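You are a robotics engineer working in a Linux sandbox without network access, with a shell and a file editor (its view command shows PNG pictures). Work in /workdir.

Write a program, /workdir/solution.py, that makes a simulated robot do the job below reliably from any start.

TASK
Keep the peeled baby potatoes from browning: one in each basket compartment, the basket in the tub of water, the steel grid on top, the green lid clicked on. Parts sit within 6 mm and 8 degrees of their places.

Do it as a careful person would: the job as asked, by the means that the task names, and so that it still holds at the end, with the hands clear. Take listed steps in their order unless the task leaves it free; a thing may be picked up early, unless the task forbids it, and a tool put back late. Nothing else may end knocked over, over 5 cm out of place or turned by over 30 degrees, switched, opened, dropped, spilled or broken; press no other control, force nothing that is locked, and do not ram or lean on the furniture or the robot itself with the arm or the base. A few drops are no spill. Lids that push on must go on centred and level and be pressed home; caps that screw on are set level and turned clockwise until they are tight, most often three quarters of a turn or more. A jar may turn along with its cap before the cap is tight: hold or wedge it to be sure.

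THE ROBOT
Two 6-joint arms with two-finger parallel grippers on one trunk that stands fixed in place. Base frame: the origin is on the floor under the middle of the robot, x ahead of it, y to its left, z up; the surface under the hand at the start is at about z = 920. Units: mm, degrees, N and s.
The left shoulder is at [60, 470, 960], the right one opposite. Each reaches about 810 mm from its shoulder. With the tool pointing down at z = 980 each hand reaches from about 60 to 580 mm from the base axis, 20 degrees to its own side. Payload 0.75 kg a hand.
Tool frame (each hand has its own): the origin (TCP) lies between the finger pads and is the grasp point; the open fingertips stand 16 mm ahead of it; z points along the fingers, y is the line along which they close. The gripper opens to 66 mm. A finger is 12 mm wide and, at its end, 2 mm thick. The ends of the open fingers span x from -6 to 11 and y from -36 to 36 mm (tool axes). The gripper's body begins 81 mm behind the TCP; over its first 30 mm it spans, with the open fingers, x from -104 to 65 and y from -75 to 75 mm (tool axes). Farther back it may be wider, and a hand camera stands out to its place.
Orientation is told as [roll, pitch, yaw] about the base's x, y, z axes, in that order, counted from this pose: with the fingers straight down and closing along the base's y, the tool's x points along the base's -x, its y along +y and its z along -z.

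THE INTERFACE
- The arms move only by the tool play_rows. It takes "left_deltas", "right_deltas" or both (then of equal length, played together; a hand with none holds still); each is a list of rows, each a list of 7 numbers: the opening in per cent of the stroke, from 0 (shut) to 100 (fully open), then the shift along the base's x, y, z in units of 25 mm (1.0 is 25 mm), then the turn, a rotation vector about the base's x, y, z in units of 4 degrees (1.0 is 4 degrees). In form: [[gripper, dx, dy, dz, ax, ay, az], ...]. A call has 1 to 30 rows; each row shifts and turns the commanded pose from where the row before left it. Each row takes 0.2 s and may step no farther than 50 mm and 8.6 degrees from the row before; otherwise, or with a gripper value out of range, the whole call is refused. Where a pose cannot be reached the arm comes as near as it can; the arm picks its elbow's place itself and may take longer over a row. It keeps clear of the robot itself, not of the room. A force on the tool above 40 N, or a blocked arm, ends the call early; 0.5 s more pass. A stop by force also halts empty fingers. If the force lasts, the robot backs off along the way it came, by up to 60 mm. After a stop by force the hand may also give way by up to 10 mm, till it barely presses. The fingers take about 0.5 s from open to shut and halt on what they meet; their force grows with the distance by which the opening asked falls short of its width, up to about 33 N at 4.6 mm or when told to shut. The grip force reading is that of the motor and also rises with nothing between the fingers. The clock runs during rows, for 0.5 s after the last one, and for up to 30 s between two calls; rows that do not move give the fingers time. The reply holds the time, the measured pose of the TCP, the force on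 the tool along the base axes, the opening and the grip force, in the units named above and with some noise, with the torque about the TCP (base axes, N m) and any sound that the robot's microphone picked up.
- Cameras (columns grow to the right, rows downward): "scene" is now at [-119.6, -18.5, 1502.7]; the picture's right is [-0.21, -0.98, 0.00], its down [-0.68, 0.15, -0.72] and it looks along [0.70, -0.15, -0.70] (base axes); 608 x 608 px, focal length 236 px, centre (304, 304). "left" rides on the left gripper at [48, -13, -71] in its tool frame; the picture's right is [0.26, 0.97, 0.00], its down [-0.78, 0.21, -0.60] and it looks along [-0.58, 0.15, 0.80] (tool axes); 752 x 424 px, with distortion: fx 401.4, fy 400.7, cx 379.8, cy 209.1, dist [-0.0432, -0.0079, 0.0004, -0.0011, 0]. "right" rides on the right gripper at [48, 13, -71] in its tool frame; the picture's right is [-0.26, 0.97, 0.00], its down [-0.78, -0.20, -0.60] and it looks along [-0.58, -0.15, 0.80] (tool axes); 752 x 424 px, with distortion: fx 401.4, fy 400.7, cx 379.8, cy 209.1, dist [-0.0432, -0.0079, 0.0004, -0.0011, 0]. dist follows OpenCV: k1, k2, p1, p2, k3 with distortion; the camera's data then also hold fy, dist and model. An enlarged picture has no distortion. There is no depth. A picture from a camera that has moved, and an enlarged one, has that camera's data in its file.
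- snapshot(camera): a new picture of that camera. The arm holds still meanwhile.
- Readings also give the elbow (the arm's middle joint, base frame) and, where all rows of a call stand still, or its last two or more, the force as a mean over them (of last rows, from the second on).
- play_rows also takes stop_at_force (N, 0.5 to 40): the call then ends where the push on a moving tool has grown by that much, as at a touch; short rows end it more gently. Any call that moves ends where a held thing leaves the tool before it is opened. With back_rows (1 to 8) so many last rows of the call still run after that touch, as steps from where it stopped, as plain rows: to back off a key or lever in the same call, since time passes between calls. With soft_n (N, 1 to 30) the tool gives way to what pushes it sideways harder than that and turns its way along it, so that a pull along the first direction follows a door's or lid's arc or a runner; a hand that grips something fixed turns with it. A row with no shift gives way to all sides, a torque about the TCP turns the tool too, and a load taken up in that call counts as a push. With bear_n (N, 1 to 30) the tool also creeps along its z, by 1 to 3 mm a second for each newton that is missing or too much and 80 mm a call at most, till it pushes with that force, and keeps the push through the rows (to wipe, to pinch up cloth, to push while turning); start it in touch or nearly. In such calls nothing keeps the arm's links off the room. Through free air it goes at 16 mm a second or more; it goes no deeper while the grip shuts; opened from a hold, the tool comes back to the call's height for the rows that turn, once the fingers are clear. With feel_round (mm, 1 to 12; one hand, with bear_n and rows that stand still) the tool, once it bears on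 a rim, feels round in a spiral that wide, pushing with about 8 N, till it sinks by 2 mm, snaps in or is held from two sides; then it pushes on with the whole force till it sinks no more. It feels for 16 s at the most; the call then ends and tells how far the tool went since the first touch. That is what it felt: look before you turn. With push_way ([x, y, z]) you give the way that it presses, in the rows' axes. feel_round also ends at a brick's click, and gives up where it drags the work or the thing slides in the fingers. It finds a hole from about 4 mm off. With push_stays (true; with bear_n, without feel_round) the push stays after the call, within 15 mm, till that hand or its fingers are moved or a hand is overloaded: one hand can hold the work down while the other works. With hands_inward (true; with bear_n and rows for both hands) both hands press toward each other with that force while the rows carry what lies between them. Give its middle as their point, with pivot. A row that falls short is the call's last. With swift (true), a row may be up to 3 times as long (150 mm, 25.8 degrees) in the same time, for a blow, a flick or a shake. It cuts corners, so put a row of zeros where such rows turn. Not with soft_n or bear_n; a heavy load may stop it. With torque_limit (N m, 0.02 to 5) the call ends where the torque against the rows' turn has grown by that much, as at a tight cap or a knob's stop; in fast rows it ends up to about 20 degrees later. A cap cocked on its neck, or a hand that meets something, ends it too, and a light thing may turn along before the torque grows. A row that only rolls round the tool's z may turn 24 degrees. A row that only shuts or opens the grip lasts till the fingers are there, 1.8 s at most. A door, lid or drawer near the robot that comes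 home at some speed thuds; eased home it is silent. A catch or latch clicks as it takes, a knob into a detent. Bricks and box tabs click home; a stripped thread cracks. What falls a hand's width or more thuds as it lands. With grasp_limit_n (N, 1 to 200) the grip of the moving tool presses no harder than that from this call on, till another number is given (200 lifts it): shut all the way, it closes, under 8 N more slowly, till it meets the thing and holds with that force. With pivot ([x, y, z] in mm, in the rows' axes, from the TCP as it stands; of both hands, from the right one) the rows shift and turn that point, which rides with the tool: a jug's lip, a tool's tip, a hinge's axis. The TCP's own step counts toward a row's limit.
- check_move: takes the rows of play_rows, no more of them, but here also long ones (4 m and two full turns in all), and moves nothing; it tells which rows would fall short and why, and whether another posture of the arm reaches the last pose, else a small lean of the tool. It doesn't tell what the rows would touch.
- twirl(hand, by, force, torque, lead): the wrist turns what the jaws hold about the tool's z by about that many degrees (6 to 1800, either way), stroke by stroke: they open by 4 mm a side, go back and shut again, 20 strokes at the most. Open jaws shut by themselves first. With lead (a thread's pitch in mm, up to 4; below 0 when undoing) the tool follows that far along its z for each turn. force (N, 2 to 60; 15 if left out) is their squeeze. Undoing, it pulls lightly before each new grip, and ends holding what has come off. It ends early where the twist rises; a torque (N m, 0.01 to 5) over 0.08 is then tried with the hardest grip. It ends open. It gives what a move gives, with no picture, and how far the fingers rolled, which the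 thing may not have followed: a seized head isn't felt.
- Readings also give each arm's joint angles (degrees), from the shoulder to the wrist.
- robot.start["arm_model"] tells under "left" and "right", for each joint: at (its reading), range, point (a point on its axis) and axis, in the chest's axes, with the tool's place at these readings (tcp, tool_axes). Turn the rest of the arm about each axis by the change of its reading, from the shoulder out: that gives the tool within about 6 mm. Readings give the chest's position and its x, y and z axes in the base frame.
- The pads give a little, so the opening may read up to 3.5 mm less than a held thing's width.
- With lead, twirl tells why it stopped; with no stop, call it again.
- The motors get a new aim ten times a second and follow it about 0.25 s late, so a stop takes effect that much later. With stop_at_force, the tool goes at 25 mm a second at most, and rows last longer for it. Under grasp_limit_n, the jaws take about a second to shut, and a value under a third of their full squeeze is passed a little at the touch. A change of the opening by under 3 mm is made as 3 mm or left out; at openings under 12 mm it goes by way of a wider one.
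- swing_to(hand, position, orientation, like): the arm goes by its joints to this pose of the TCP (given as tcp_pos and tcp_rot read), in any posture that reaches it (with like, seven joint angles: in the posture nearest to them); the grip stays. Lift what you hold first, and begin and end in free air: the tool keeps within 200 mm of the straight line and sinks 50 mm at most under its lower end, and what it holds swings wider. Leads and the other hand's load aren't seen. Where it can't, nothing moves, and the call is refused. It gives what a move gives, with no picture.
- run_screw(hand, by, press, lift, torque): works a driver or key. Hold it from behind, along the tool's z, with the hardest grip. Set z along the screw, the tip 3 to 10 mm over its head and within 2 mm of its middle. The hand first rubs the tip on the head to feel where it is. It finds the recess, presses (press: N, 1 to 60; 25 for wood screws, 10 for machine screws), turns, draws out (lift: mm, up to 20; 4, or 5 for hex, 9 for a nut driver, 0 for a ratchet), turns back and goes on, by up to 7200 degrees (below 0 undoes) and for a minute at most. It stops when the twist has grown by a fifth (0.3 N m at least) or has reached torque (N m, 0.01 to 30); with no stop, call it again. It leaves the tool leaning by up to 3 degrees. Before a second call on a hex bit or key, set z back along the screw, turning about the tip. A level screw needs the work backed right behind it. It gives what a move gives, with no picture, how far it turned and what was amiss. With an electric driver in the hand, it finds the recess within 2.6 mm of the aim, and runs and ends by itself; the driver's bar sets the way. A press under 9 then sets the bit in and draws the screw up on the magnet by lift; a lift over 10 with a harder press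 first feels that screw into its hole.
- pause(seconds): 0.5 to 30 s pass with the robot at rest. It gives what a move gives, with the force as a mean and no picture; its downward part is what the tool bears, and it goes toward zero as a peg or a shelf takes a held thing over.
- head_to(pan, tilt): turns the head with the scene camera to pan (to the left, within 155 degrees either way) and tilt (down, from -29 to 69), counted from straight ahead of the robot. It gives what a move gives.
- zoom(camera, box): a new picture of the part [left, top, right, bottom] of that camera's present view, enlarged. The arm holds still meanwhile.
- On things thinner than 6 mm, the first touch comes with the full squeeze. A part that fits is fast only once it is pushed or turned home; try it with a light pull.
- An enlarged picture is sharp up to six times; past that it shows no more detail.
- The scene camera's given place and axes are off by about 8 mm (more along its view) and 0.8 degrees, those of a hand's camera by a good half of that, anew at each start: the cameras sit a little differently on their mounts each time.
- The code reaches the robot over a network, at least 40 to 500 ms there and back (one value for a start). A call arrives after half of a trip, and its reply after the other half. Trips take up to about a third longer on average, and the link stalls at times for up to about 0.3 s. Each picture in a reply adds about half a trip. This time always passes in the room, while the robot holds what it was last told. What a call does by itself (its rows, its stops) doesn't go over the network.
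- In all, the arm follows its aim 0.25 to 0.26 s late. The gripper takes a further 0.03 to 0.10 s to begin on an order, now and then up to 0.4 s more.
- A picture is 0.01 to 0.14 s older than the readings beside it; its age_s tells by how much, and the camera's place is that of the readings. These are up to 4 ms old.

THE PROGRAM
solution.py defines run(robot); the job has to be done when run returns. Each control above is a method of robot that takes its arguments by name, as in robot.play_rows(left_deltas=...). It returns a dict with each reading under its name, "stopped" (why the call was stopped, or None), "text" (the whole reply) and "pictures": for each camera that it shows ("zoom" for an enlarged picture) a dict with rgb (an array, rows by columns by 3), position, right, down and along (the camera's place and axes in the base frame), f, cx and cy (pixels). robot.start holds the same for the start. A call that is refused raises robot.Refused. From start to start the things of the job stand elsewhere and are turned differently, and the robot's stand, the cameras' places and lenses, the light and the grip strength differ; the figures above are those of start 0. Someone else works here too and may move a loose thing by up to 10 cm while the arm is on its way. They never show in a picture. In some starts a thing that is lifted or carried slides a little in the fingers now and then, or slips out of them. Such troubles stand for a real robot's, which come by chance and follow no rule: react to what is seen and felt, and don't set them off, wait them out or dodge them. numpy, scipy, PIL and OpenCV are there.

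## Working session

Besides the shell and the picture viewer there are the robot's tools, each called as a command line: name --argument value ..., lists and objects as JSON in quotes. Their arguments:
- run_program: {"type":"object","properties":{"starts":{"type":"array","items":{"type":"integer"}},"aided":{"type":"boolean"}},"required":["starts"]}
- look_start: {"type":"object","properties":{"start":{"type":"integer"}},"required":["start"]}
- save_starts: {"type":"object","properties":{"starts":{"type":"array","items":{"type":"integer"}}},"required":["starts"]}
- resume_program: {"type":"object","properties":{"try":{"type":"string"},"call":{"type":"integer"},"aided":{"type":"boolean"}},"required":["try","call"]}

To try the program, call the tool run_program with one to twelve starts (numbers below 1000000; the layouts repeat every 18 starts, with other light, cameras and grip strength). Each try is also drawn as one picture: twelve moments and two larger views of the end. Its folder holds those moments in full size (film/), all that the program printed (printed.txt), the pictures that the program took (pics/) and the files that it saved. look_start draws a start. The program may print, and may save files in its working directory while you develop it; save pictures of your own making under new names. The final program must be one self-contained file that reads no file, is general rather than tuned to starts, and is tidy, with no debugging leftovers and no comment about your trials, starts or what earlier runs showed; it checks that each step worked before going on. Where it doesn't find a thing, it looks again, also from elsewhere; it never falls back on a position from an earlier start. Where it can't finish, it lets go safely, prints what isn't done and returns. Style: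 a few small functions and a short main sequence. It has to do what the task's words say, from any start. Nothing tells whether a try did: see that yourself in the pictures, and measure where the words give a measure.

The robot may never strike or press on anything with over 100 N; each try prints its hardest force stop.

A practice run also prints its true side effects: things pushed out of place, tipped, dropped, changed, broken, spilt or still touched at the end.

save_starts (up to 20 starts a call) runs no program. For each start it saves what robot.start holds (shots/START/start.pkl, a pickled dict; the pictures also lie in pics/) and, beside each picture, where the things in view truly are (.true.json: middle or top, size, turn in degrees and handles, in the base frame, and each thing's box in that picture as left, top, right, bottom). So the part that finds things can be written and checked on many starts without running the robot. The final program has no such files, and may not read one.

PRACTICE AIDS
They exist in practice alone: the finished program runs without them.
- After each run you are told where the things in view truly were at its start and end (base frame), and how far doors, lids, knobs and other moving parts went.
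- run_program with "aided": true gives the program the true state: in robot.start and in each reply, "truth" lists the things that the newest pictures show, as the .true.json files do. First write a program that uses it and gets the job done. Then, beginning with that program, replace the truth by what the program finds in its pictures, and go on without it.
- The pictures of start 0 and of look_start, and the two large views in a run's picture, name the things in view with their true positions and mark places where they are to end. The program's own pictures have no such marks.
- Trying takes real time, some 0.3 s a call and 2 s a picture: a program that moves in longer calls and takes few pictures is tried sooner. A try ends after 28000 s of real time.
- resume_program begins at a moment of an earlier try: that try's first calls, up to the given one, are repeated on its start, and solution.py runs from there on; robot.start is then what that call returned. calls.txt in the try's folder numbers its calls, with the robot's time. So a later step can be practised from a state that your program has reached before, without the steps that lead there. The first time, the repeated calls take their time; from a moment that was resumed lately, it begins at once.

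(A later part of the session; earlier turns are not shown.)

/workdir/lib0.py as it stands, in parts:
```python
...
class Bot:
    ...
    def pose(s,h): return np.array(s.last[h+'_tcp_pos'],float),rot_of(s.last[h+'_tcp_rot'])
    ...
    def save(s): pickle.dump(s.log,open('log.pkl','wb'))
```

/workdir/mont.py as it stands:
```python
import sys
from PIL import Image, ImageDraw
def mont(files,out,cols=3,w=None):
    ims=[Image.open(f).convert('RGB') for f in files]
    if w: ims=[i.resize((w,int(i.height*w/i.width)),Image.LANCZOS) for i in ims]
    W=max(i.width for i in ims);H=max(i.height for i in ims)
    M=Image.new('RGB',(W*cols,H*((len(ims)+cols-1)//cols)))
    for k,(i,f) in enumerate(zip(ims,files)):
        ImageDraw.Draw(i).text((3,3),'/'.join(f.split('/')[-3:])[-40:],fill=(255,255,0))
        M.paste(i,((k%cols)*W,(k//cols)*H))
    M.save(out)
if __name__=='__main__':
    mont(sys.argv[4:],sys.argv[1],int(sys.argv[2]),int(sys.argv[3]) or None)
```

View /workdir/tmp/a.png

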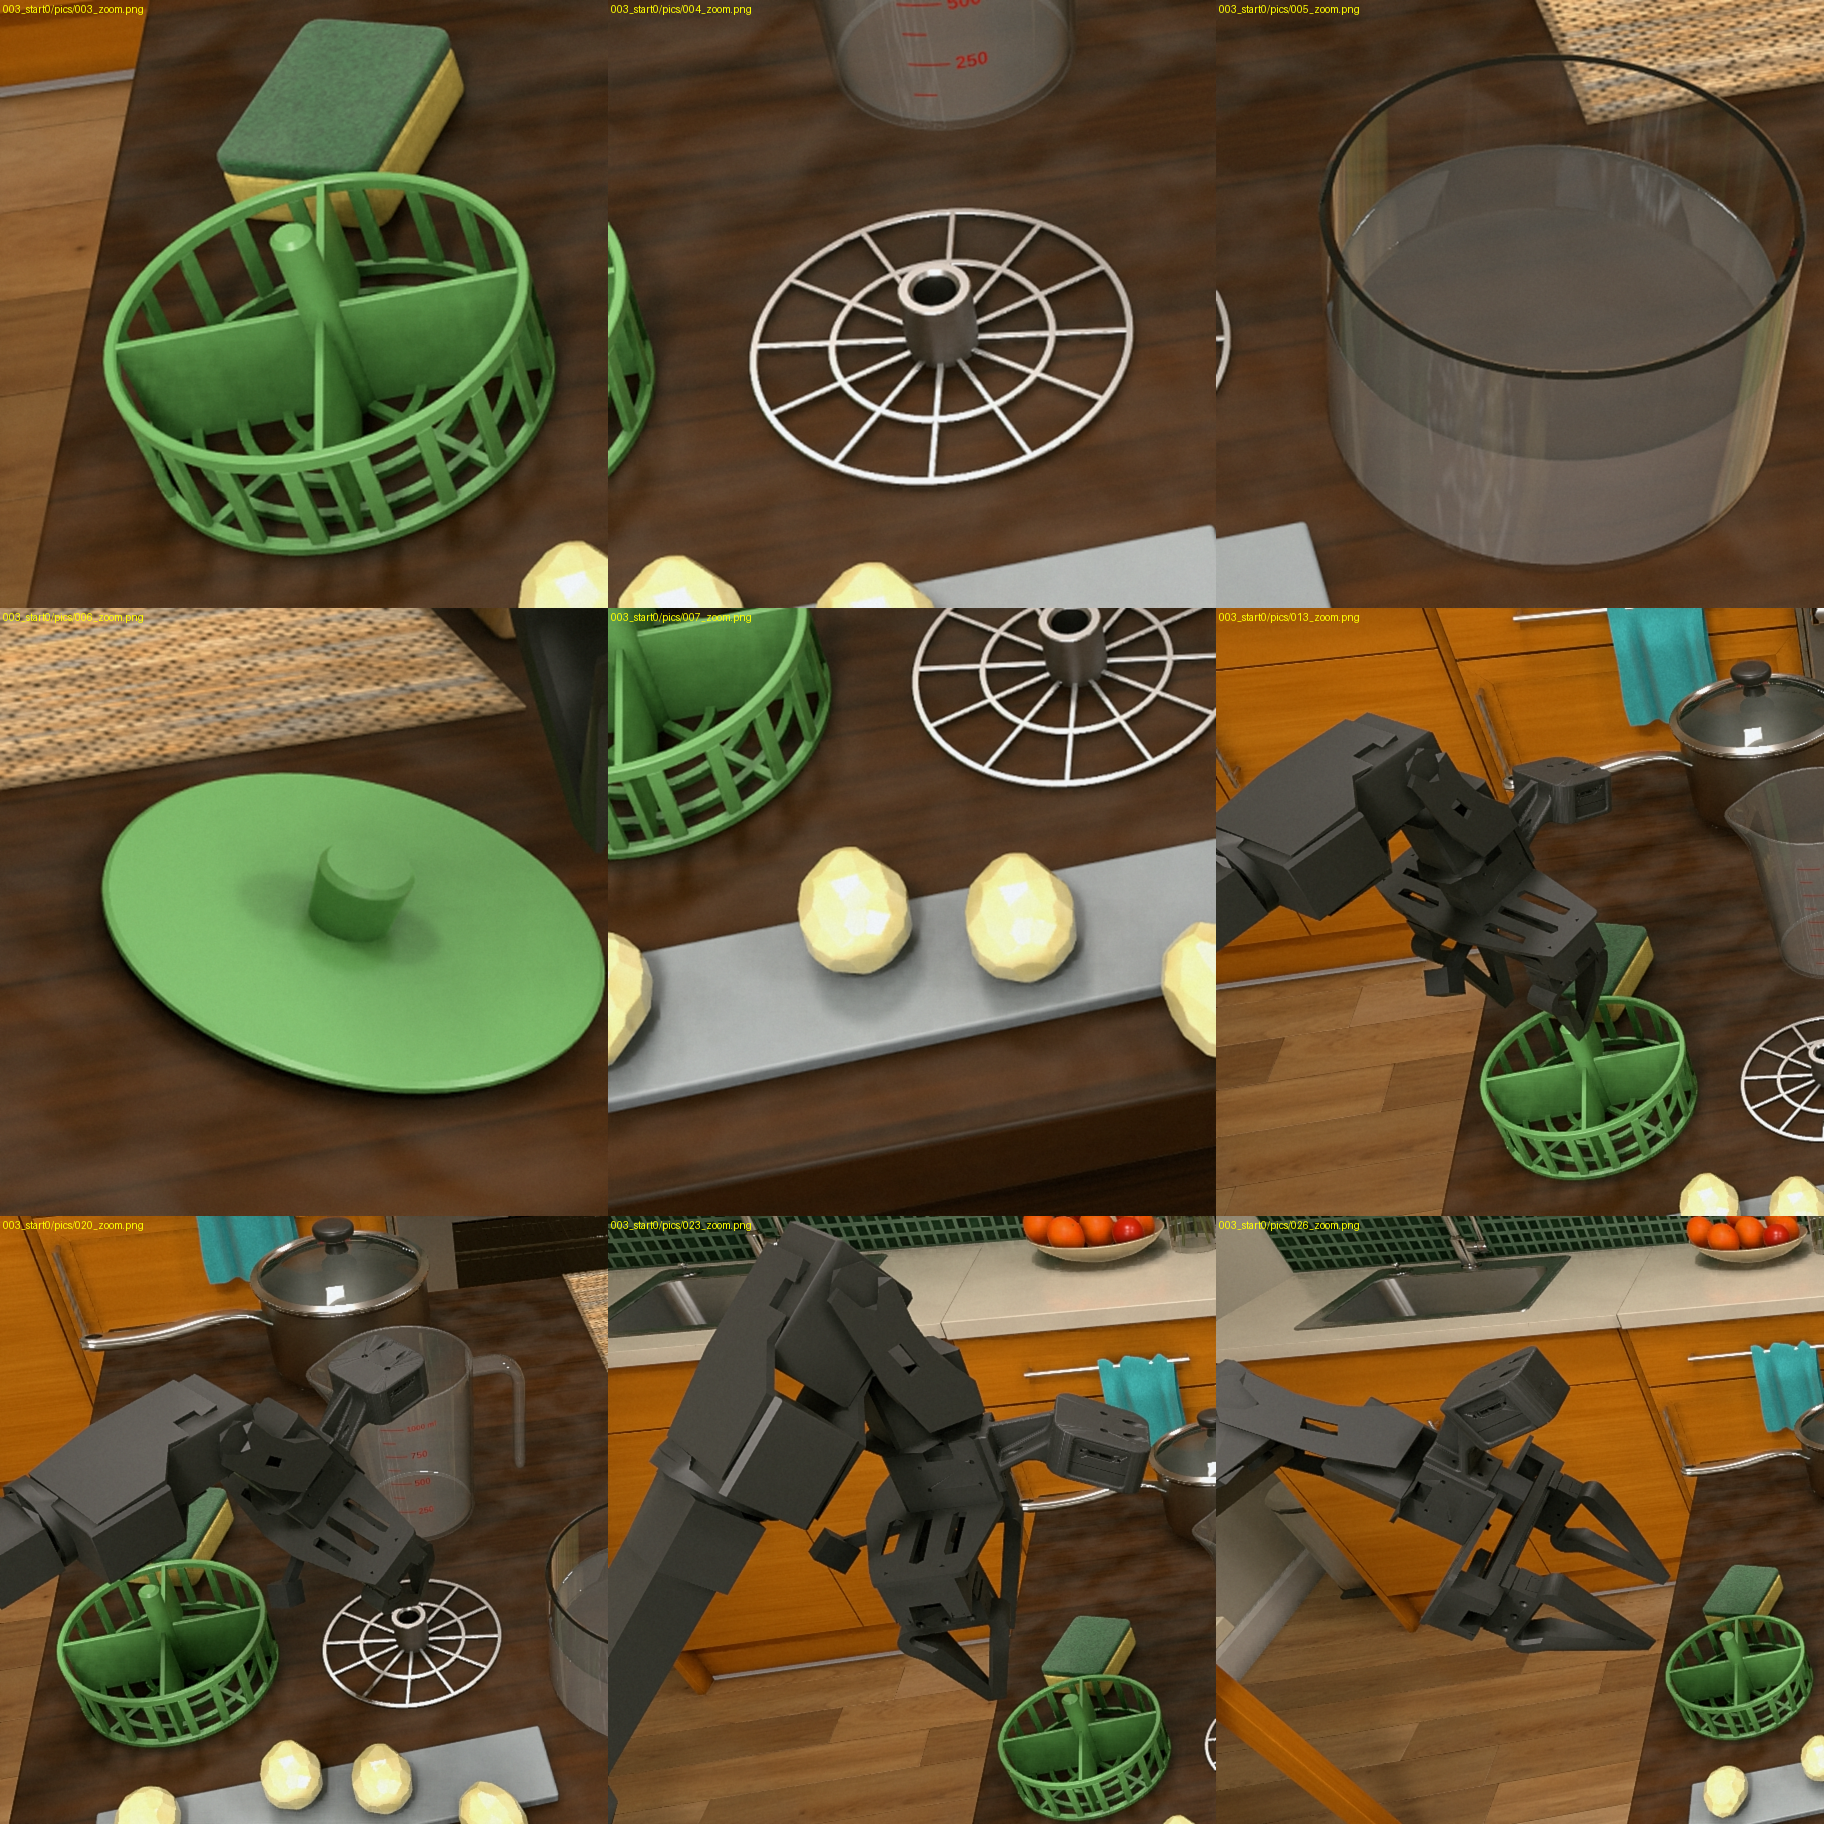

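View /workdir/tmp/b.png

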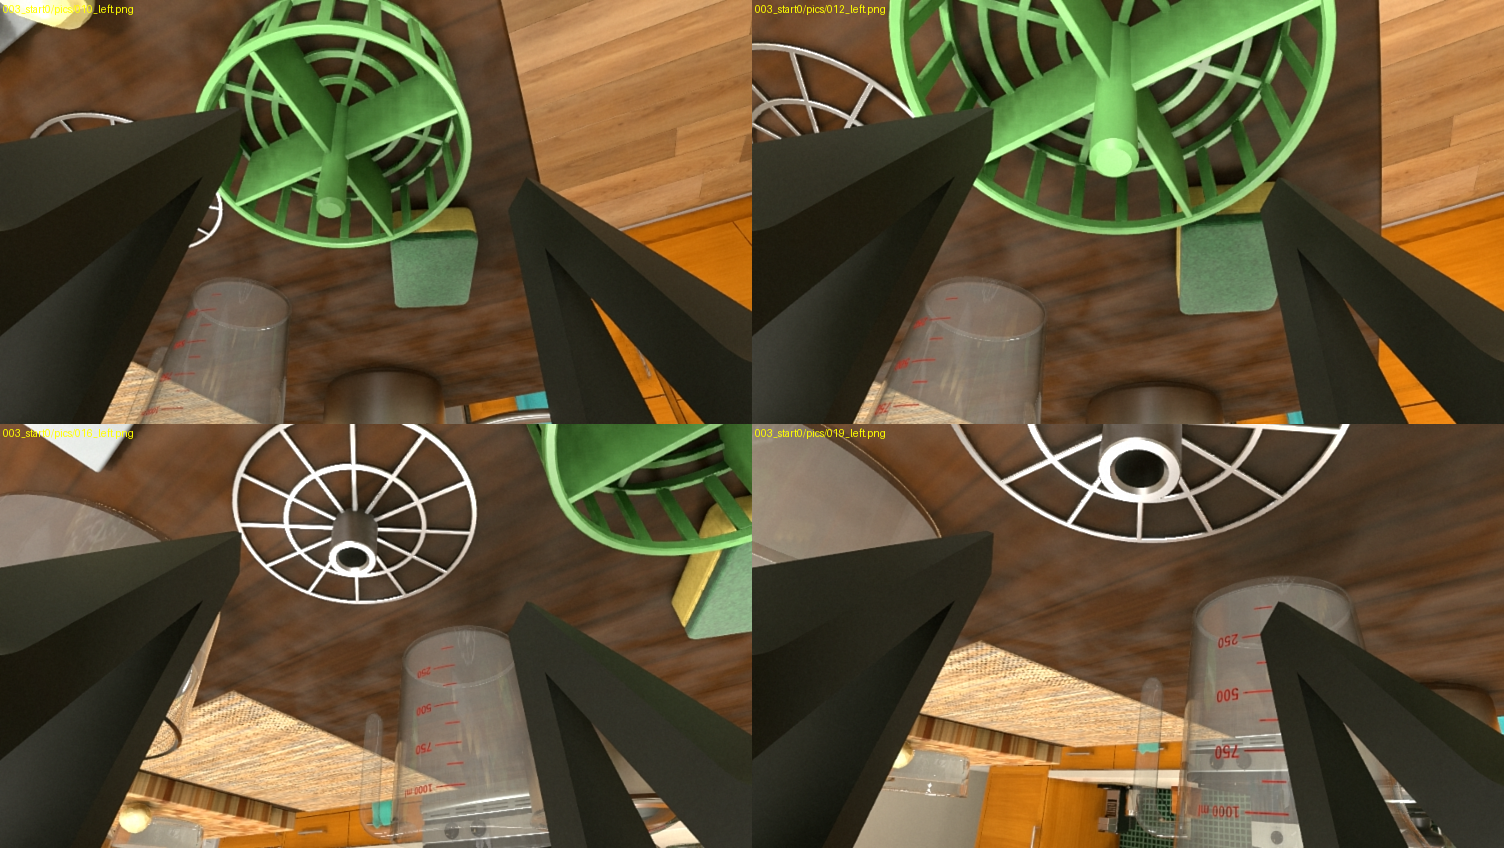

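```bash
cd /workdir; cat > dev.py <<'EOF'
import numpy as np, cv2, json, pickle
from PIL import Image
from scipy.spatial.transform import Rotation as Rot
from scipy.optimize import least_squares
def load(path):
    c=json.load(open(path.replace('.png','.json')))
    c={k:(np.array(v,float) if isinstance(v,list) else v) for k,v in c.items()}
    c['rgb']=np.array(Image.open(path).convert('RGB')); return c
def proj(c,P):
    d=np.asarray(P,float)-c['position']; z=d@c['along']; x=d@c['right']/z; y=d@c['down']/z
    if 'dist' in c:
        k1,k2,p1,p2,k3=c['dist']; r=x*x+y*y; k=1+r*(k1+r*(k2+r*k3))
        x,y=x*k+2*p1*x*y+p2*(r+2*x*x), y*k+p1*(r+2*y*y)+2*p2*x*y
    return np.stack([c['cx']+c['f']*x,c['cy']+c.get('fy',c['f'])*y],-1)
def circ(r,h,n=180):
    a=np.linspace(0,2*np.pi,n,endpoint=False); return np.stack([r*np.cos(a),r*np.sin(a),np.full(n,h)],1)
def overlay(c,curves,out,s=3,box=None):
    im=cv2.resize(c['rgb'],None,fx=s,fy=s,interpolation=cv2.INTER_CUBIC)
    for P,col in curves:
        uv=proj(c,P)*s-0.5
        for p in uv: cv2.circle(im,tuple(int(round(v*16)) for v in p),12,col,-1,cv2.LINE_AA,4)
    if box: im=im[box[1]*s:box[3]*s,box[0]*s:box[2]*s]
    Image.fromarray(im).save(out)
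EOF
python3 -c "
from PIL import Image
P='runs/003_start0/pics/'
Image.open(P+'003_zoom.png').crop((90,160,570,570)).resize((1440,1230),Image.BICUBIC).save('tmp/a.png')
a=Image.open(P+'019_left.png').crop((320,0,460,100)).resize((840,600),Image.BICUBIC)
b=Image.open(P+'012_left.png').crop((300,90,440,190)).resize((840,600),Image.BICUBIC)
c=Image.open(P+'004_zoom.png').crop((260,250,400,380)).resize((840,780),Image.BICUBIC)
d=Image.open(P+'006_zoom.png').crop((90,220,430,500)).resize((840,692),Image.BICUBIC)
M=Image.new('RGB',(1680,1380));M.paste(a,(0,0));M.paste(b,(840,0));M.paste(c,(0,600));M.paste(d,(840,600));M.save('tmp/b.png')
"
```

```text
(no output)
```

View /workdir/tmp/a.png

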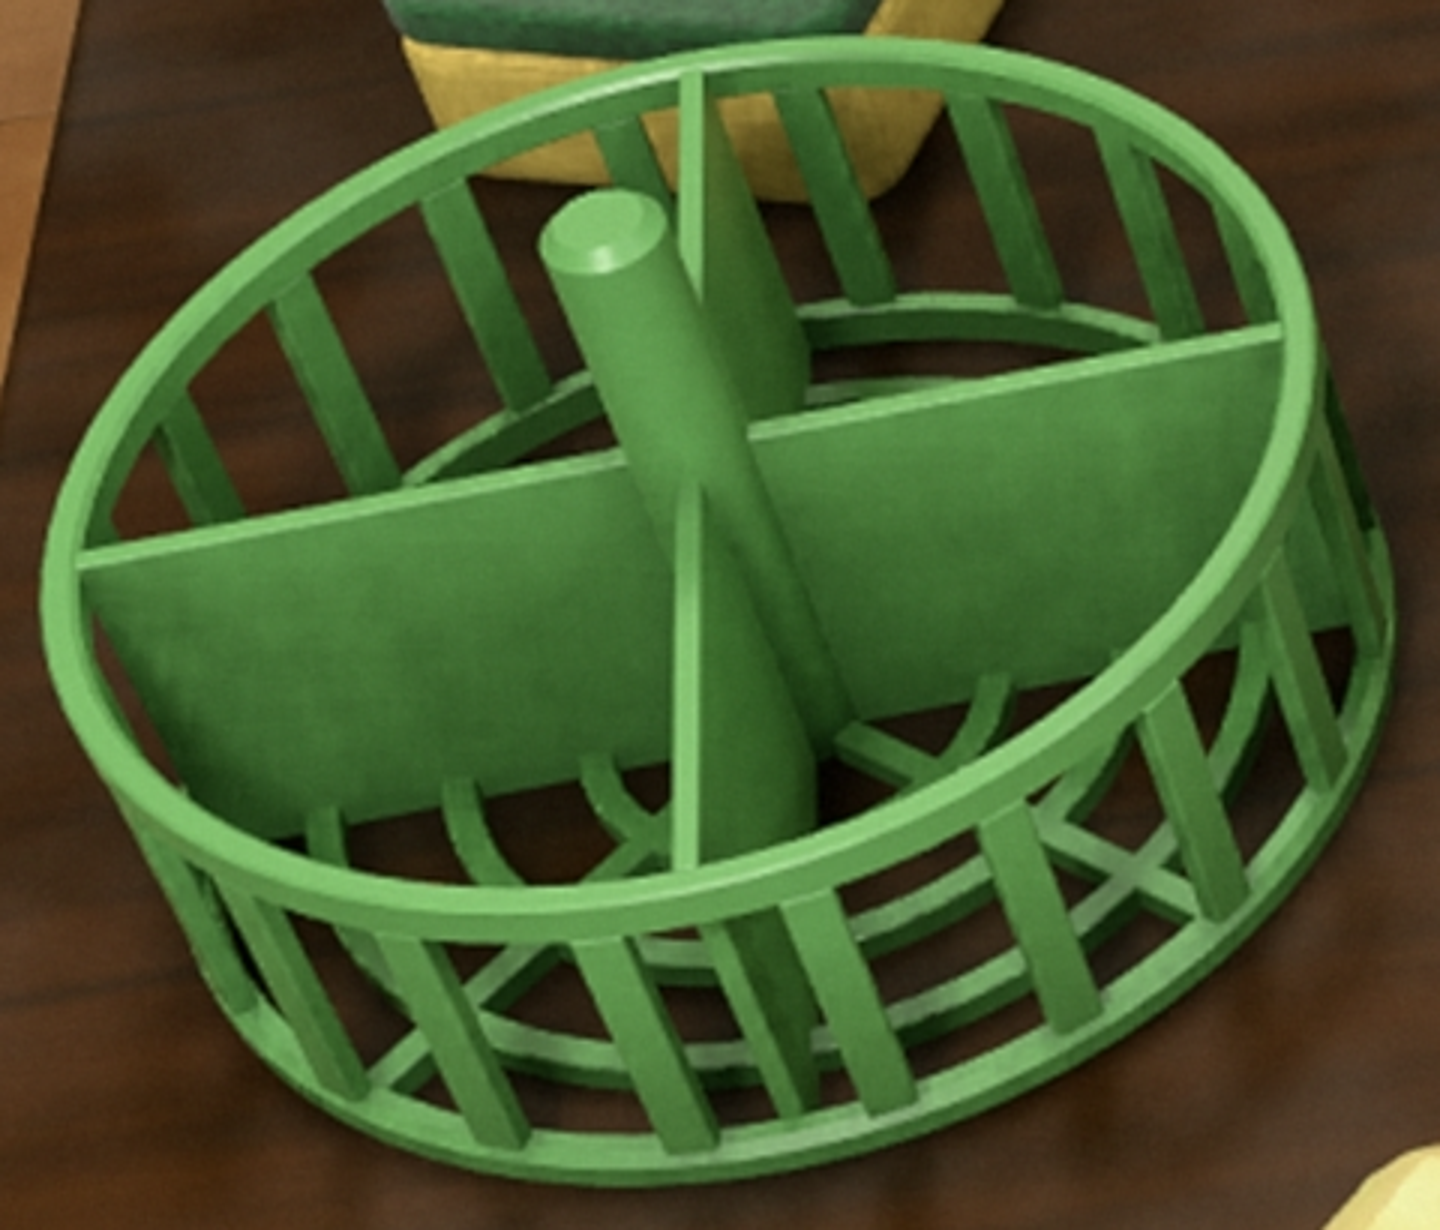

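View /workdir/tmp/b.png

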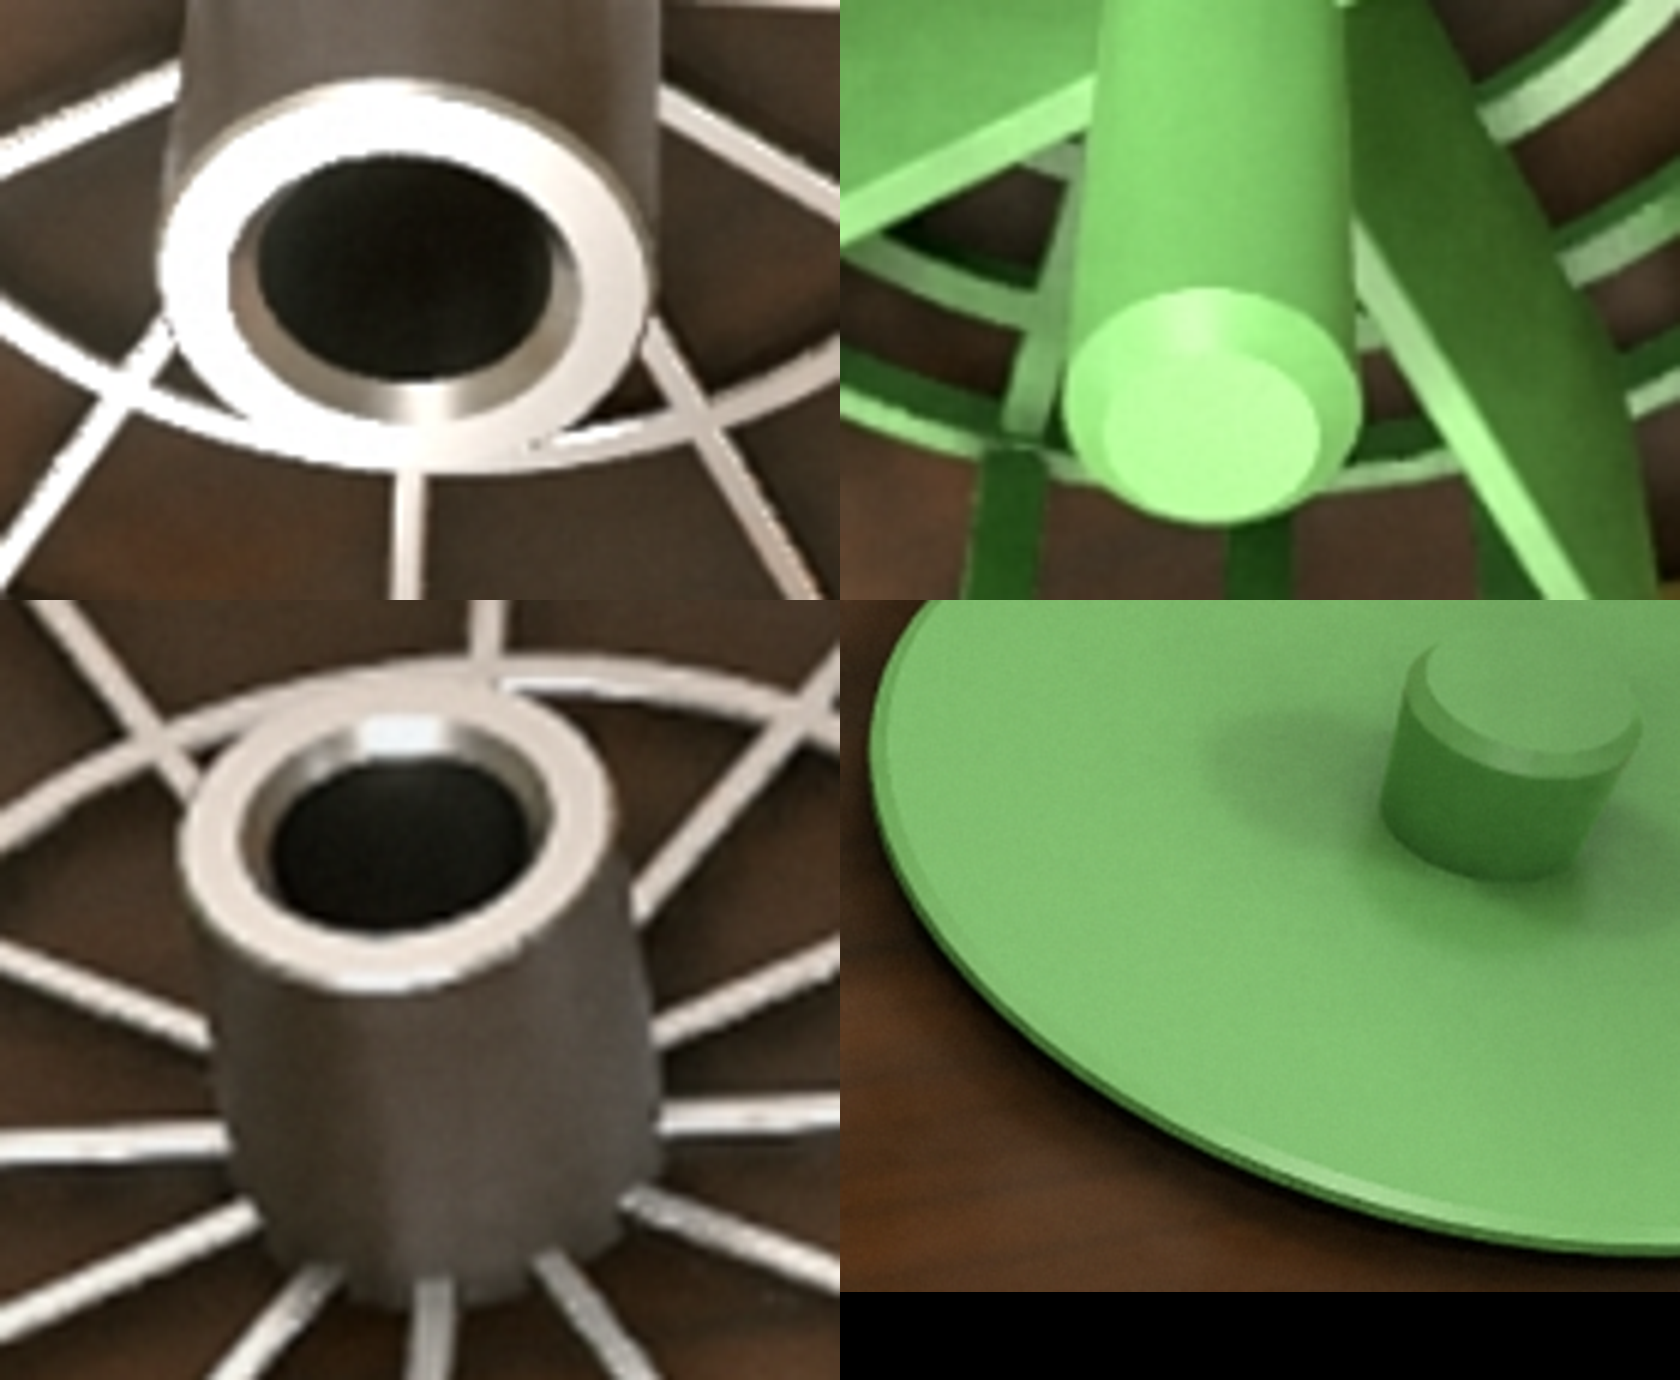

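```bash
cd /workdir; cat > vis0.py <<'EOF'
import numpy as np, cv2
from scipy.spatial.transform import Rotation as Rot
from scipy.ndimage import map_coordinates, gaussian_filter1d
def frame(p=(0,0,0),R=np.eye(3)):
    T=np.eye(4); T[:3,:3]=R; T[:3,3]=p; return T
def spin(v): return Rot.from_rotvec(v,degrees=True).as_matrix()
def apply(T,P): return np.asarray(P)@T[:3,:3].T+T[:3,3]
def nudge(T,x): return frame(T[:3,3]+x[:3],spin(x[3:])@T[:3,:3])
def gap(A,B): return np.r_[A[:3,3]-B[:3,3],Rot.from_matrix(A[:3,:3]@B[:3,:3].T).as_rotvec(degrees=True)]
class View:
    def __init__(s,pic):
        s.rgb=pic['rgb'].astype(np.float32)
        U,_,V=np.linalg.svd(np.column_stack([pic['right'],pic['down'],pic['along']]))
        s.pose=frame(pic['position'],U@V)
        s.f=np.array([pic['f'],pic.get('fy',pic['f'])]); s.c=np.array([pic['cx'],pic['cy']])-0.5
        s.dist=np.array(pic.get('dist',np.zeros(5)),float); s.cache={}
    def project(s,P):
        q=(np.asarray(P)-s.pose[:3,3])@s.pose[:3,:3]
        z=np.maximum(q[...,2],1); x,y=q[...,0]/z,q[...,1]/z
        k1,k2,p1,p2,k3=s.dist; r=np.minimum(x*x+y*y,2); k=1+r*(k1+r*(k2+r*k3))
        return np.stack([x*k+2*p1*x*y+p2*(r+2*x*x),y*k+p1*(r+2*y*y)+2*p2*x*y],-1)*s.f+s.c
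    def channel(s,name):
        if name not in s.cache:
            r,g,b=np.moveaxis(s.rgb,2,0)
            s.cache[name]={'green':g-r,'steel':b*0.5,'rim':-(r+g)}[name]
        return s.cache[name]
def ring(r0,r1,z0,z1,n=120):
    a=np.linspace(0,2*np.pi,n,endpoint=False)
    out=np.stack([np.cos(a),np.sin(a),0*a],1); up=np.array([0,0,1.])
    C=np.stack([out*r+up*z for r in (r0,r1) for z in (z0,z1)],1)
    return C,np.cross(up,out)
def bar(a,b,u,v,n):
    a,b,u,v=map(np.array,(a,b,u,v)); m=a+(b-a)*np.linspace(0,1,n)[:,None]
    return np.stack([m+i*u+j*v for i in (-1,1) for j in (-1,1)],1),np.tile((b-a)/np.linalg.norm(b-a),(n,1))
def join(parts): return tuple(np.concatenate(x) for x in zip(*parts))
def edges(view,T,C,t):
    W=apply(T,C); uv=view.project(W); mid=uv.mean(1)
    d=view.project(W.mean(1)+t@T[:3,:3].T)-mid
    n=np.stack([d[:,1],-d[:,0]],1); n/=np.linalg.norm(n,axis=1,keepdims=True)+1e-9
    off=np.einsum('nkj,nj->nk',uv-mid[:,None],n)
    return W.mean(1),mid,n,off.min(1),off.max(1)
def measure(view,T,C,t,chan,reach,side=0,least=4):
    P,mid,n,lo,hi=edges(view,T,C,t); img=view.channel(chan)
    step=max(0.5,reach/16); s=np.arange(-reach,reach+step/2,step)
    k=('b',chan,round(step,2))
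    if k not in view.cache: view.cache[k]=cv2.GaussianBlur(img,(0,0),max(0.7,step))
    img=view.cache[k]; h=max(1,step)
    def at(o):
        uv=mid[:,None]+n[:,None]*(o[:,None]+s)[...,None]
        return cv2.remap(img,uv[...,0].astype(np.float32),uv[...,1].astype(np.float32),cv2.INTER_CUBIC,borderMode=cv2.BORDER_REPLICATE)
    a=at(lo+h)-at(lo-h); b=at(hi-h)-at(hi+h)
    score=(np.minimum(a,b)*0.6+(a+b)*0.2) if side==0 else (a if side<0 else b)
    j=np.argmax(score*(1-0.4*(s/reach)**2),1); i=np.arange(len(j)); jj=np.clip(j,1,len(s)-2)
    for _ in range(2):
        jj=np.clip(jj+np.argmax(score[i[:,None],jj[:,None]+np.arange(-1,2)],1)-1,1,len(s)-2)
    l,m,r=score[i,jj-1],score[i,jj],score[i,jj+1]
    shift=s[jj]+step*np.clip(0.5*(l-r)/np.minimum(l-2*m+r,-1e-6),-1,1)
    H,Wd=img.shape; inside=(mid>3).all(1)&(mid<[Wd-4,H-4]).all(1)
    w=np.clip((m-least)/(2*least),0,1)*inside*(m>=l)*(m>=r)
    return P,mid,n,shift,w,inside
def fit(view,parts,T0,sigma,reaches=(12,8,5,3,3),start=None):
    T=T0 if start is None else start; sig=np.array(sigma,float)
    for reach in reaches:
        P,mid,n,shift,w,inside=map(np.concatenate,zip(*[measure(view,T,C,t,ch,reach,sd) for C,t,ch,sd in parts]))
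        L=apply(np.linalg.inv(T),P); base=view.project(P)
        J=np.stack([((view.project(apply(nudge(T,e*0.01),L))-base)*n).sum(1)/0.01 for e in np.eye(6)],1)
        x=np.zeros(6); g=gap(T,T0)
        for c in np.geomspace(reach,max(0.5,reach/6),8):
            res=shift-J@x; k=w/(1+(res/c)**2)**2/max(c,1)**2
            A=J.T@(k[:,None]*J); x=np.linalg.solve(A+np.diag(sig**-2),J.T@(k*shift)-g/sig**2)
        T=nudge(T,x)
    res=shift-J@x; good=(w>0.3)&(abs(res)<1.2)
    return T,dict(good=good,inside=inside,res=res,mid=mid,n=n,w=w,A=A,frac=good.sum()/max(1,inside.sum()),rms=np.sqrt(np.mean(res[good]**2)) if good.any() else 9)
EOF
cat >> dev.py <<'EOF'
def show(view,info,out,s=2):
    im=cv2.resize(view.rgb.astype(np.uint8),None,fx=s,fy=s,interpolation=cv2.INTER_CUBIC)
    for m,g,w in zip(info['mid'],info['good'],info['w']):
        if np.abs(m).max()<3000: cv2.circle(im,tuple(int(round(((v+.5)*s-.5)*16)) for v in m),24,(0,80,255) if g else ((255,0,0) if w>0.3 else (255,255,0)),-1,cv2.LINE_AA,4)
    Image.fromarray(im).save(out)
EOF
cat > t1.py <<'EOF'
from dev import *; from vis0 import *
np.set_printoptions(precision=2,suppress=True,linewidth=170)
P='runs/003_start0/pics/'
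v=View(load(P+'003_zoom.png'))
for H in (46,48,50,52,54):
    parts=[(*ring(69,73,H-5,H),'green',0),(*ring(69,73,0,4),'green',0)]
    T,i=fit(v,parts,frame([471,162,920],spin([0,0,3])),[20,20,20,2,2,.01],(30,20,12,8,5,3,3,3))
    print(H,gap(T,frame([471,162,920])),i['frac'],i['rms'],i['good'][:120].sum(),i['good'][120:].sum())
    if H==50: show(v,i,'tmp/a.png')
v=View(load(P+'004_zoom.png'))
for r in (38,39,40):
    parts=[(*ring(66.5,69,0,2),'steel',0),(*ring(r-1,r+1,0,2,60),'steel',0),(*ring(9.5,13,28,28,30),'steel',0)]
    T,i=fit(v,parts,frame([464,-13,920]),[20,20,20,2,2,.01],(30,20,12,8,5,3,3,3))
    print(r,gap(T,frame([464,-13,920])),i['frac'],i['rms'])
    if r==39: show(v,i,'tmp/b.png')
v=View(load(P+'005_zoom.png'))
parts=[(*ring(79,82,100,100),'rim',0)]
T,i=fit(v,parts,frame([395,-190,920]),[20,20,20,2,2,.01],(30,20,12,8,5,3,3,3))
print(gap(T,frame([395,-190,920])),i['frac'],i['rms']);show(v,i,'tmp/c.png')
v=View(load(P+'006_zoom.png'))
parts=[(*ring(84.5,85,11,14),'green',1)]
for sd in(1,-1):
  parts=[(*ring(84.5,85,11,14),'green',sd)]
  T,i=fit(v,parts,frame([442,-502,920]),[20,20,20,2,2,.01],(30,20,12,8,5,3,3,3))
  print(gap(T,frame([442,-502,920])),i['frac'],i['rms'])
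  if i['frac']>.5: show(v,i,'tmp/d.png')
EOF
python3 t1.py; python3 mont.py tmp/m.png 2 900 tmp/[abcd].png
```

```text
46 [-13.65  -9.26   6.09  -0.96   0.21   3.  ] 0.43333333333333335 0.4367461073971367 89 15
48 [-12.72  -9.     3.29  -0.99   0.13   3.  ] 0.5416666666666666 0.35722486606402765 88 42
50 [-9.23 -7.77 -1.72 -1.01 -0.2   3.  ] 0.44166666666666665 0.44305975789410923 80 26
52 [-12.83  -9.1   -0.62  -0.97   0.15   3.  ] 0.3875 0.3999996857932195 90 3
54 [-12.93  -9.17  -2.54  -0.98   0.15   3.  ] 0.37916666666666665 0.3933842266494335 89 2
38 [-10.66  -8.93   4.26  -0.96   0.25  -0.  ] 0.6095238095238096 0.2871315185513617
39 [-10.68  -8.93   4.27  -0.96   0.24   0.  ] 0.6523809523809524 0.363079855933523
40 [-10.55  -8.93   4.15  -0.96   0.26  -0.  ] 0.8523809523809524 0.4653201156254164
[ -7.32 -11.12   3.14  -1.15  -0.11  -0.  ] 0.9 0.4755956740046467
[0. 0. 0. 0. 0. 0.] 0.0 9
[-11.27  -9.8    8.47  -0.93   0.33   0.  ] 1.0 0.3162219507808068
```

View /workdir/tmp/m.png

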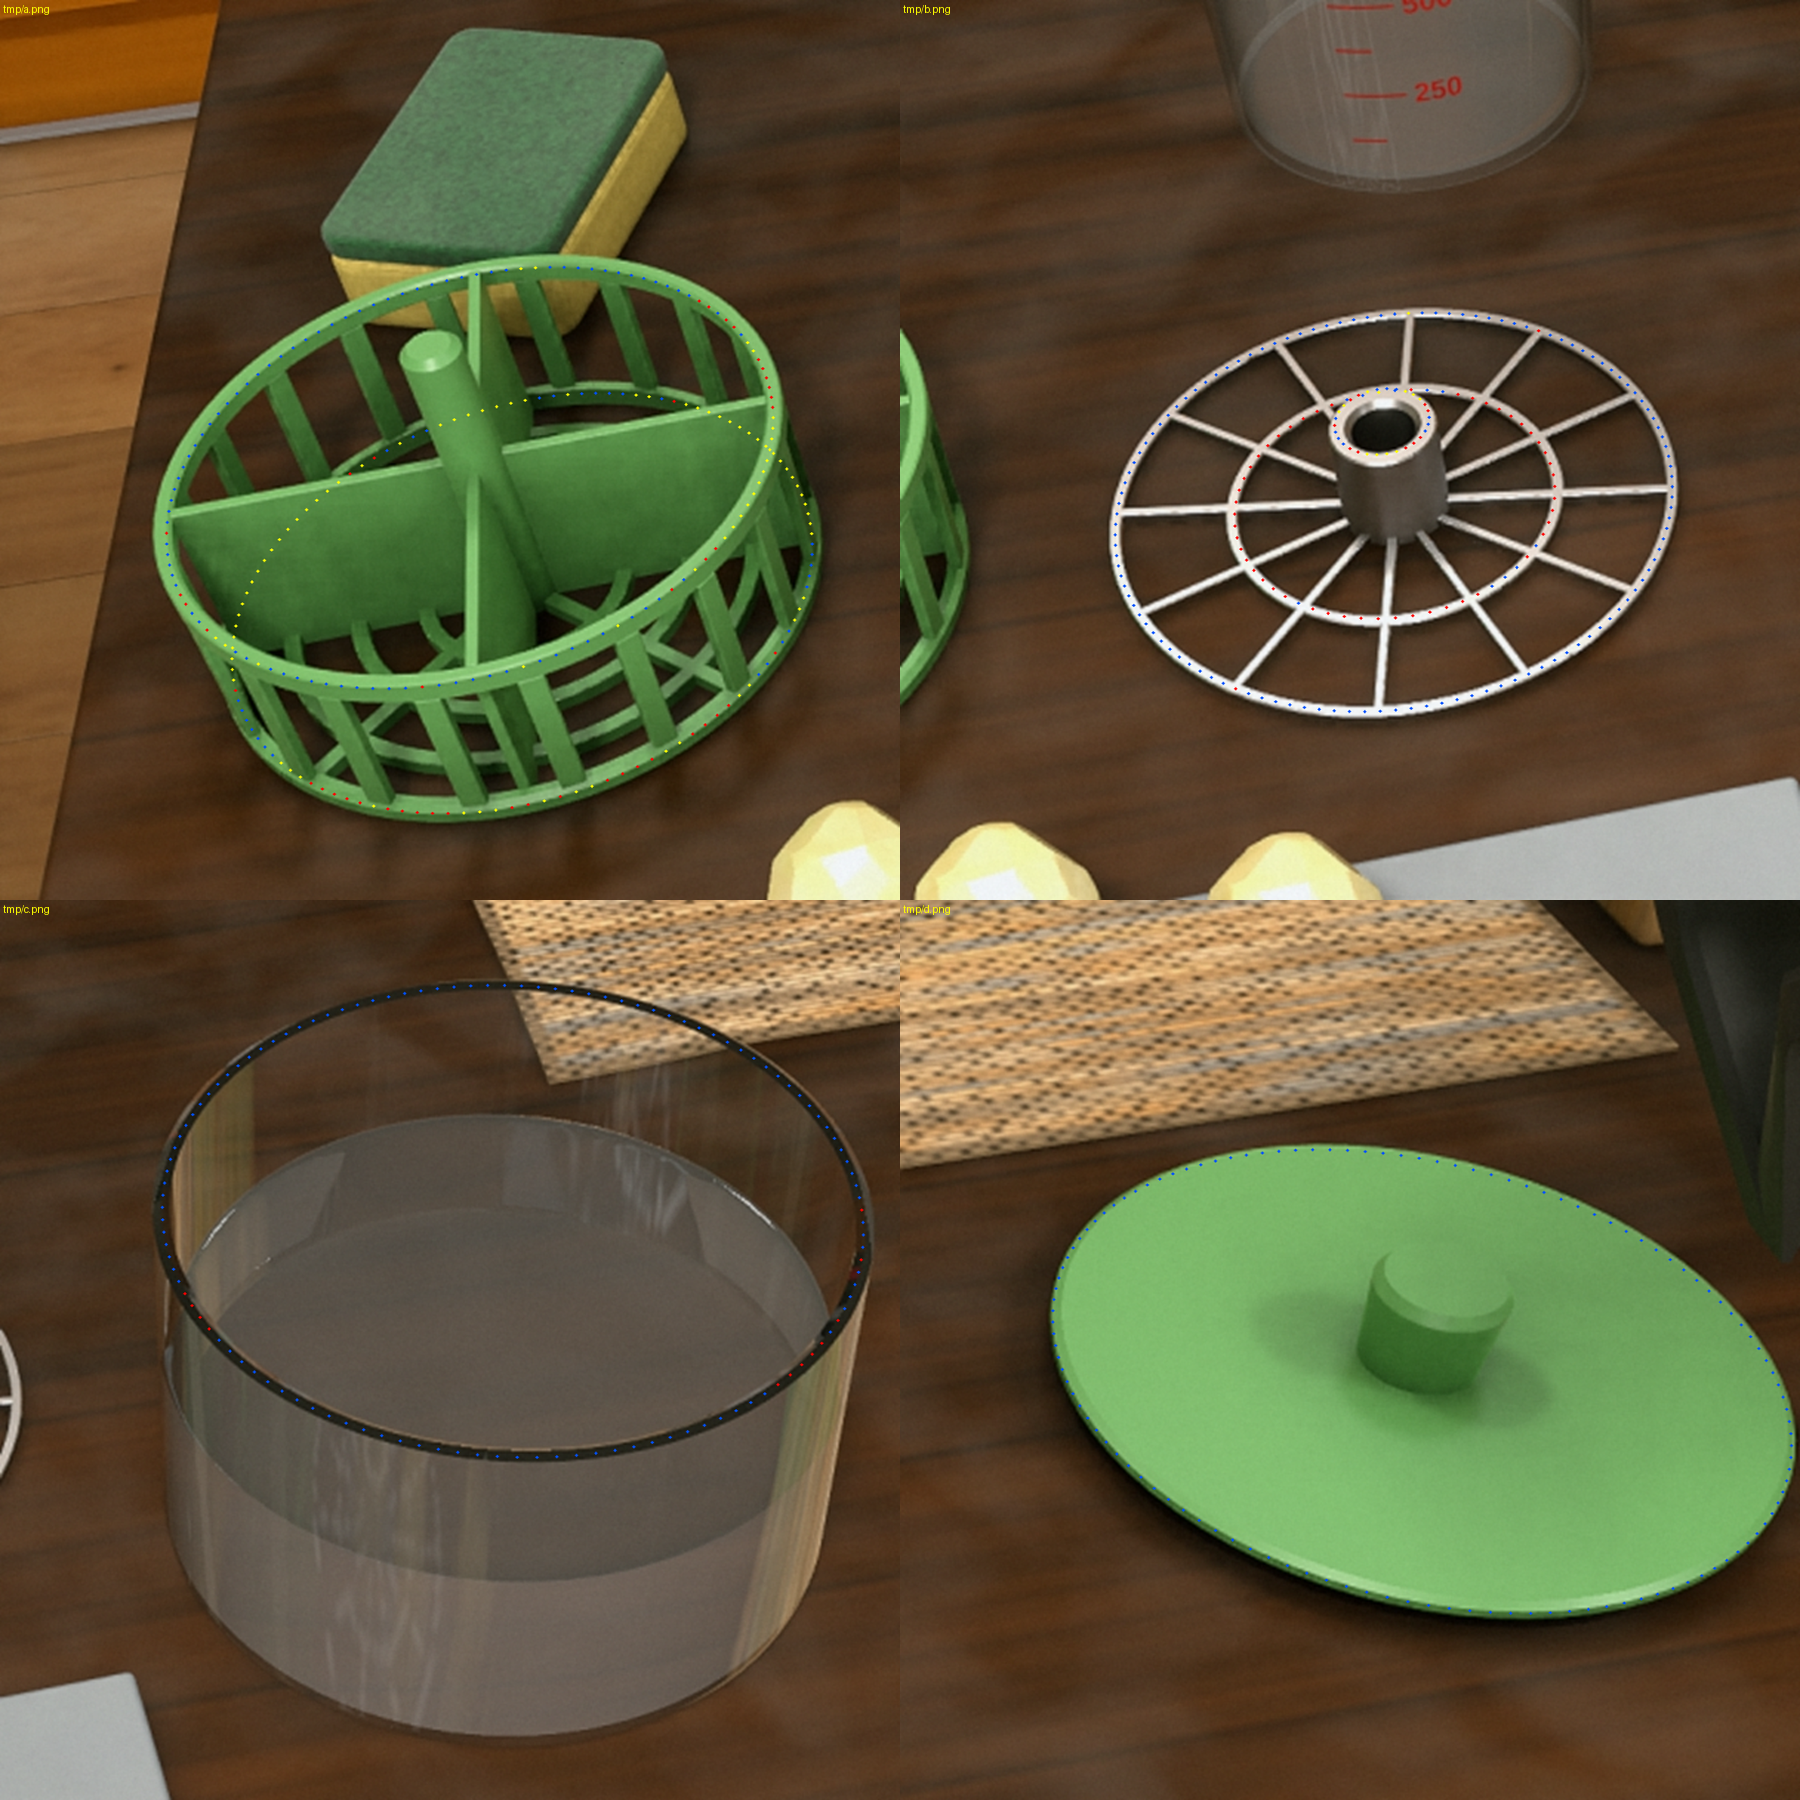

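```bash
cd /workdir; cat > lib1.py <<'EOF'
import numpy as np, pickle, os
from scipy.spatial.transform import Rotation as Rot
np.set_printoptions(precision=1,suppress=True,linewidth=170)
R0=np.diag([-1.,1,-1])
def rot_of(rpy): return Rot.from_euler('xyz',rpy,degrees=True).as_matrix()@R0
def rpy_of(R): return Rot.from_matrix(R@R0).as_euler('xyz',degrees=True)
def tool(az,lean,roll=0):
    return Rot.from_euler('ZYZ',[az,-lean,roll],degrees=True).as_matrix()@R0
SH={'left':np.array([60,470,960.]),'right':np.array([60,-470,960.])}
def azim(h,p): d=np.array(p)-SH[h]; return np.degrees(np.arctan2(d[1],d[0]))
class Bot:
    def __init__(s,robot):
        s.r=robot; s.last=robot.start; s.grip={'left':100,'right':100}; s.log=[]
        s.cmd={h:s.pose(h) for h in s.grip}; s.note(robot.start,'start')
    def pose(s,h): return np.array(s.last[h+'_tcp_pos'],float),rot_of(s.last[h+'_tcp_rot'])
    def note(s,r,tag=''):
        s.last={**s.last,**r}; s.log.append((tag,r)); return r
    def go(s,h,p,R=None,grip=None,step=30,still=0,**k):
        p0,Ra=s.cmd[h]; p=np.array(p,float)
        if R is None:R=Ra
        if grip is not None: s.grip[h]=grip
        d=p-p0; w=Rot.from_matrix(R@Ra.T).as_rotvec(degrees=True)
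        n=int(max(1,np.ceil(np.linalg.norm(d)/step),np.ceil(np.linalg.norm(w)/7)))
        rows=[[s.grip[h],*(d/25/n),*(w/4/n)]]*n+[[s.grip[h],0,0,0,0,0,0]]*still
        while rows:
            r=s.note(s.r.play_rows(**{h+'_deltas':[list(map(float,x)) for x in rows[:30]]},**k),'go'); rows=rows[30:]
        p1,R1=s.pose(h); s.cmd[h]=(p,R)
        print('go',h[0],p,'err',p1-p,Rot.from_matrix(R1@R.T).as_rotvec(degrees=True),'F',r[h+'_wrist_force'],'w',r[h+'_width'],r['stopped'],r[h+'_joint angles'],r['clock'])
        extra=[l for l in r['text'].split('\n') if l.split(':')[0] not in r and 'allow a turn' not in l]
        if extra: print('   ',extra)
        return r
    def zoom(s,c,box,tag='zoom'): return s.note(s.r.zoom(camera=c,box=[float(b) for b in box]),tag)
    def snap(s,c,tag='snap'): return s.note(s.r.snapshot(camera=c),tag)
    def zoom_at(s,cam,p,half,tag='zoom'):
        d=np.array(p)-cam['position']; z=d@cam['along']
        u=cam['cx']+cam['f']*(d@cam['right'])/z; v=cam['cy']+cam['f']*(d@cam['down'])/z; h=half*cam['f']/z
        return s.zoom('scene',[u-h,v-h,u+h,v+h],tag)
    def save(s): pickle.dump(s.log,open('log.pkl','wb'))
def truth(r):
    t=r['truth']; t=t['things'] if isinstance(t,dict) else t
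    return {x['name']:x for x in t}
EOF
cat lib1.py > solution.py; cat >> solution.py <<'EOF'
def run(robot):
    b=Bot(robot); T=truth(robot.start)
    h='left'; p=np.array([400,150,1120.]); R=tool(-43,20)
    b.go('right',[250,-420,1160],tool(0,0))
    b.go(h,p,R)
    b.go(h,p,R); b.go(h,p,R,still=5)
    b.note(robot.pause(seconds=3)); print(b.pose(h)[0]-p)
    for ax in range(3):
        e=np.eye(3)[ax]
        for k in [1,2,3,4,6,8,10,9,8,7,6,4,2,0,-2,0]: b.go(h,p+e*k)
    for k in range(3):
        b.go(h,p+[0,0,30]); b.go(h,p)
        b.go(h,p+[0,0,-30]); b.go(h,p)
    b.go(h,p+[0,0,30]); b.go(h,p,step=3)
    b.go(h,p+[0,0,-30]); b.go(h,p,step=3)
    for g in (80,60,50,40,20,0,100): b.go(h,p,grip=g)
    b.save()
EOF
```

```text
(no output)
```

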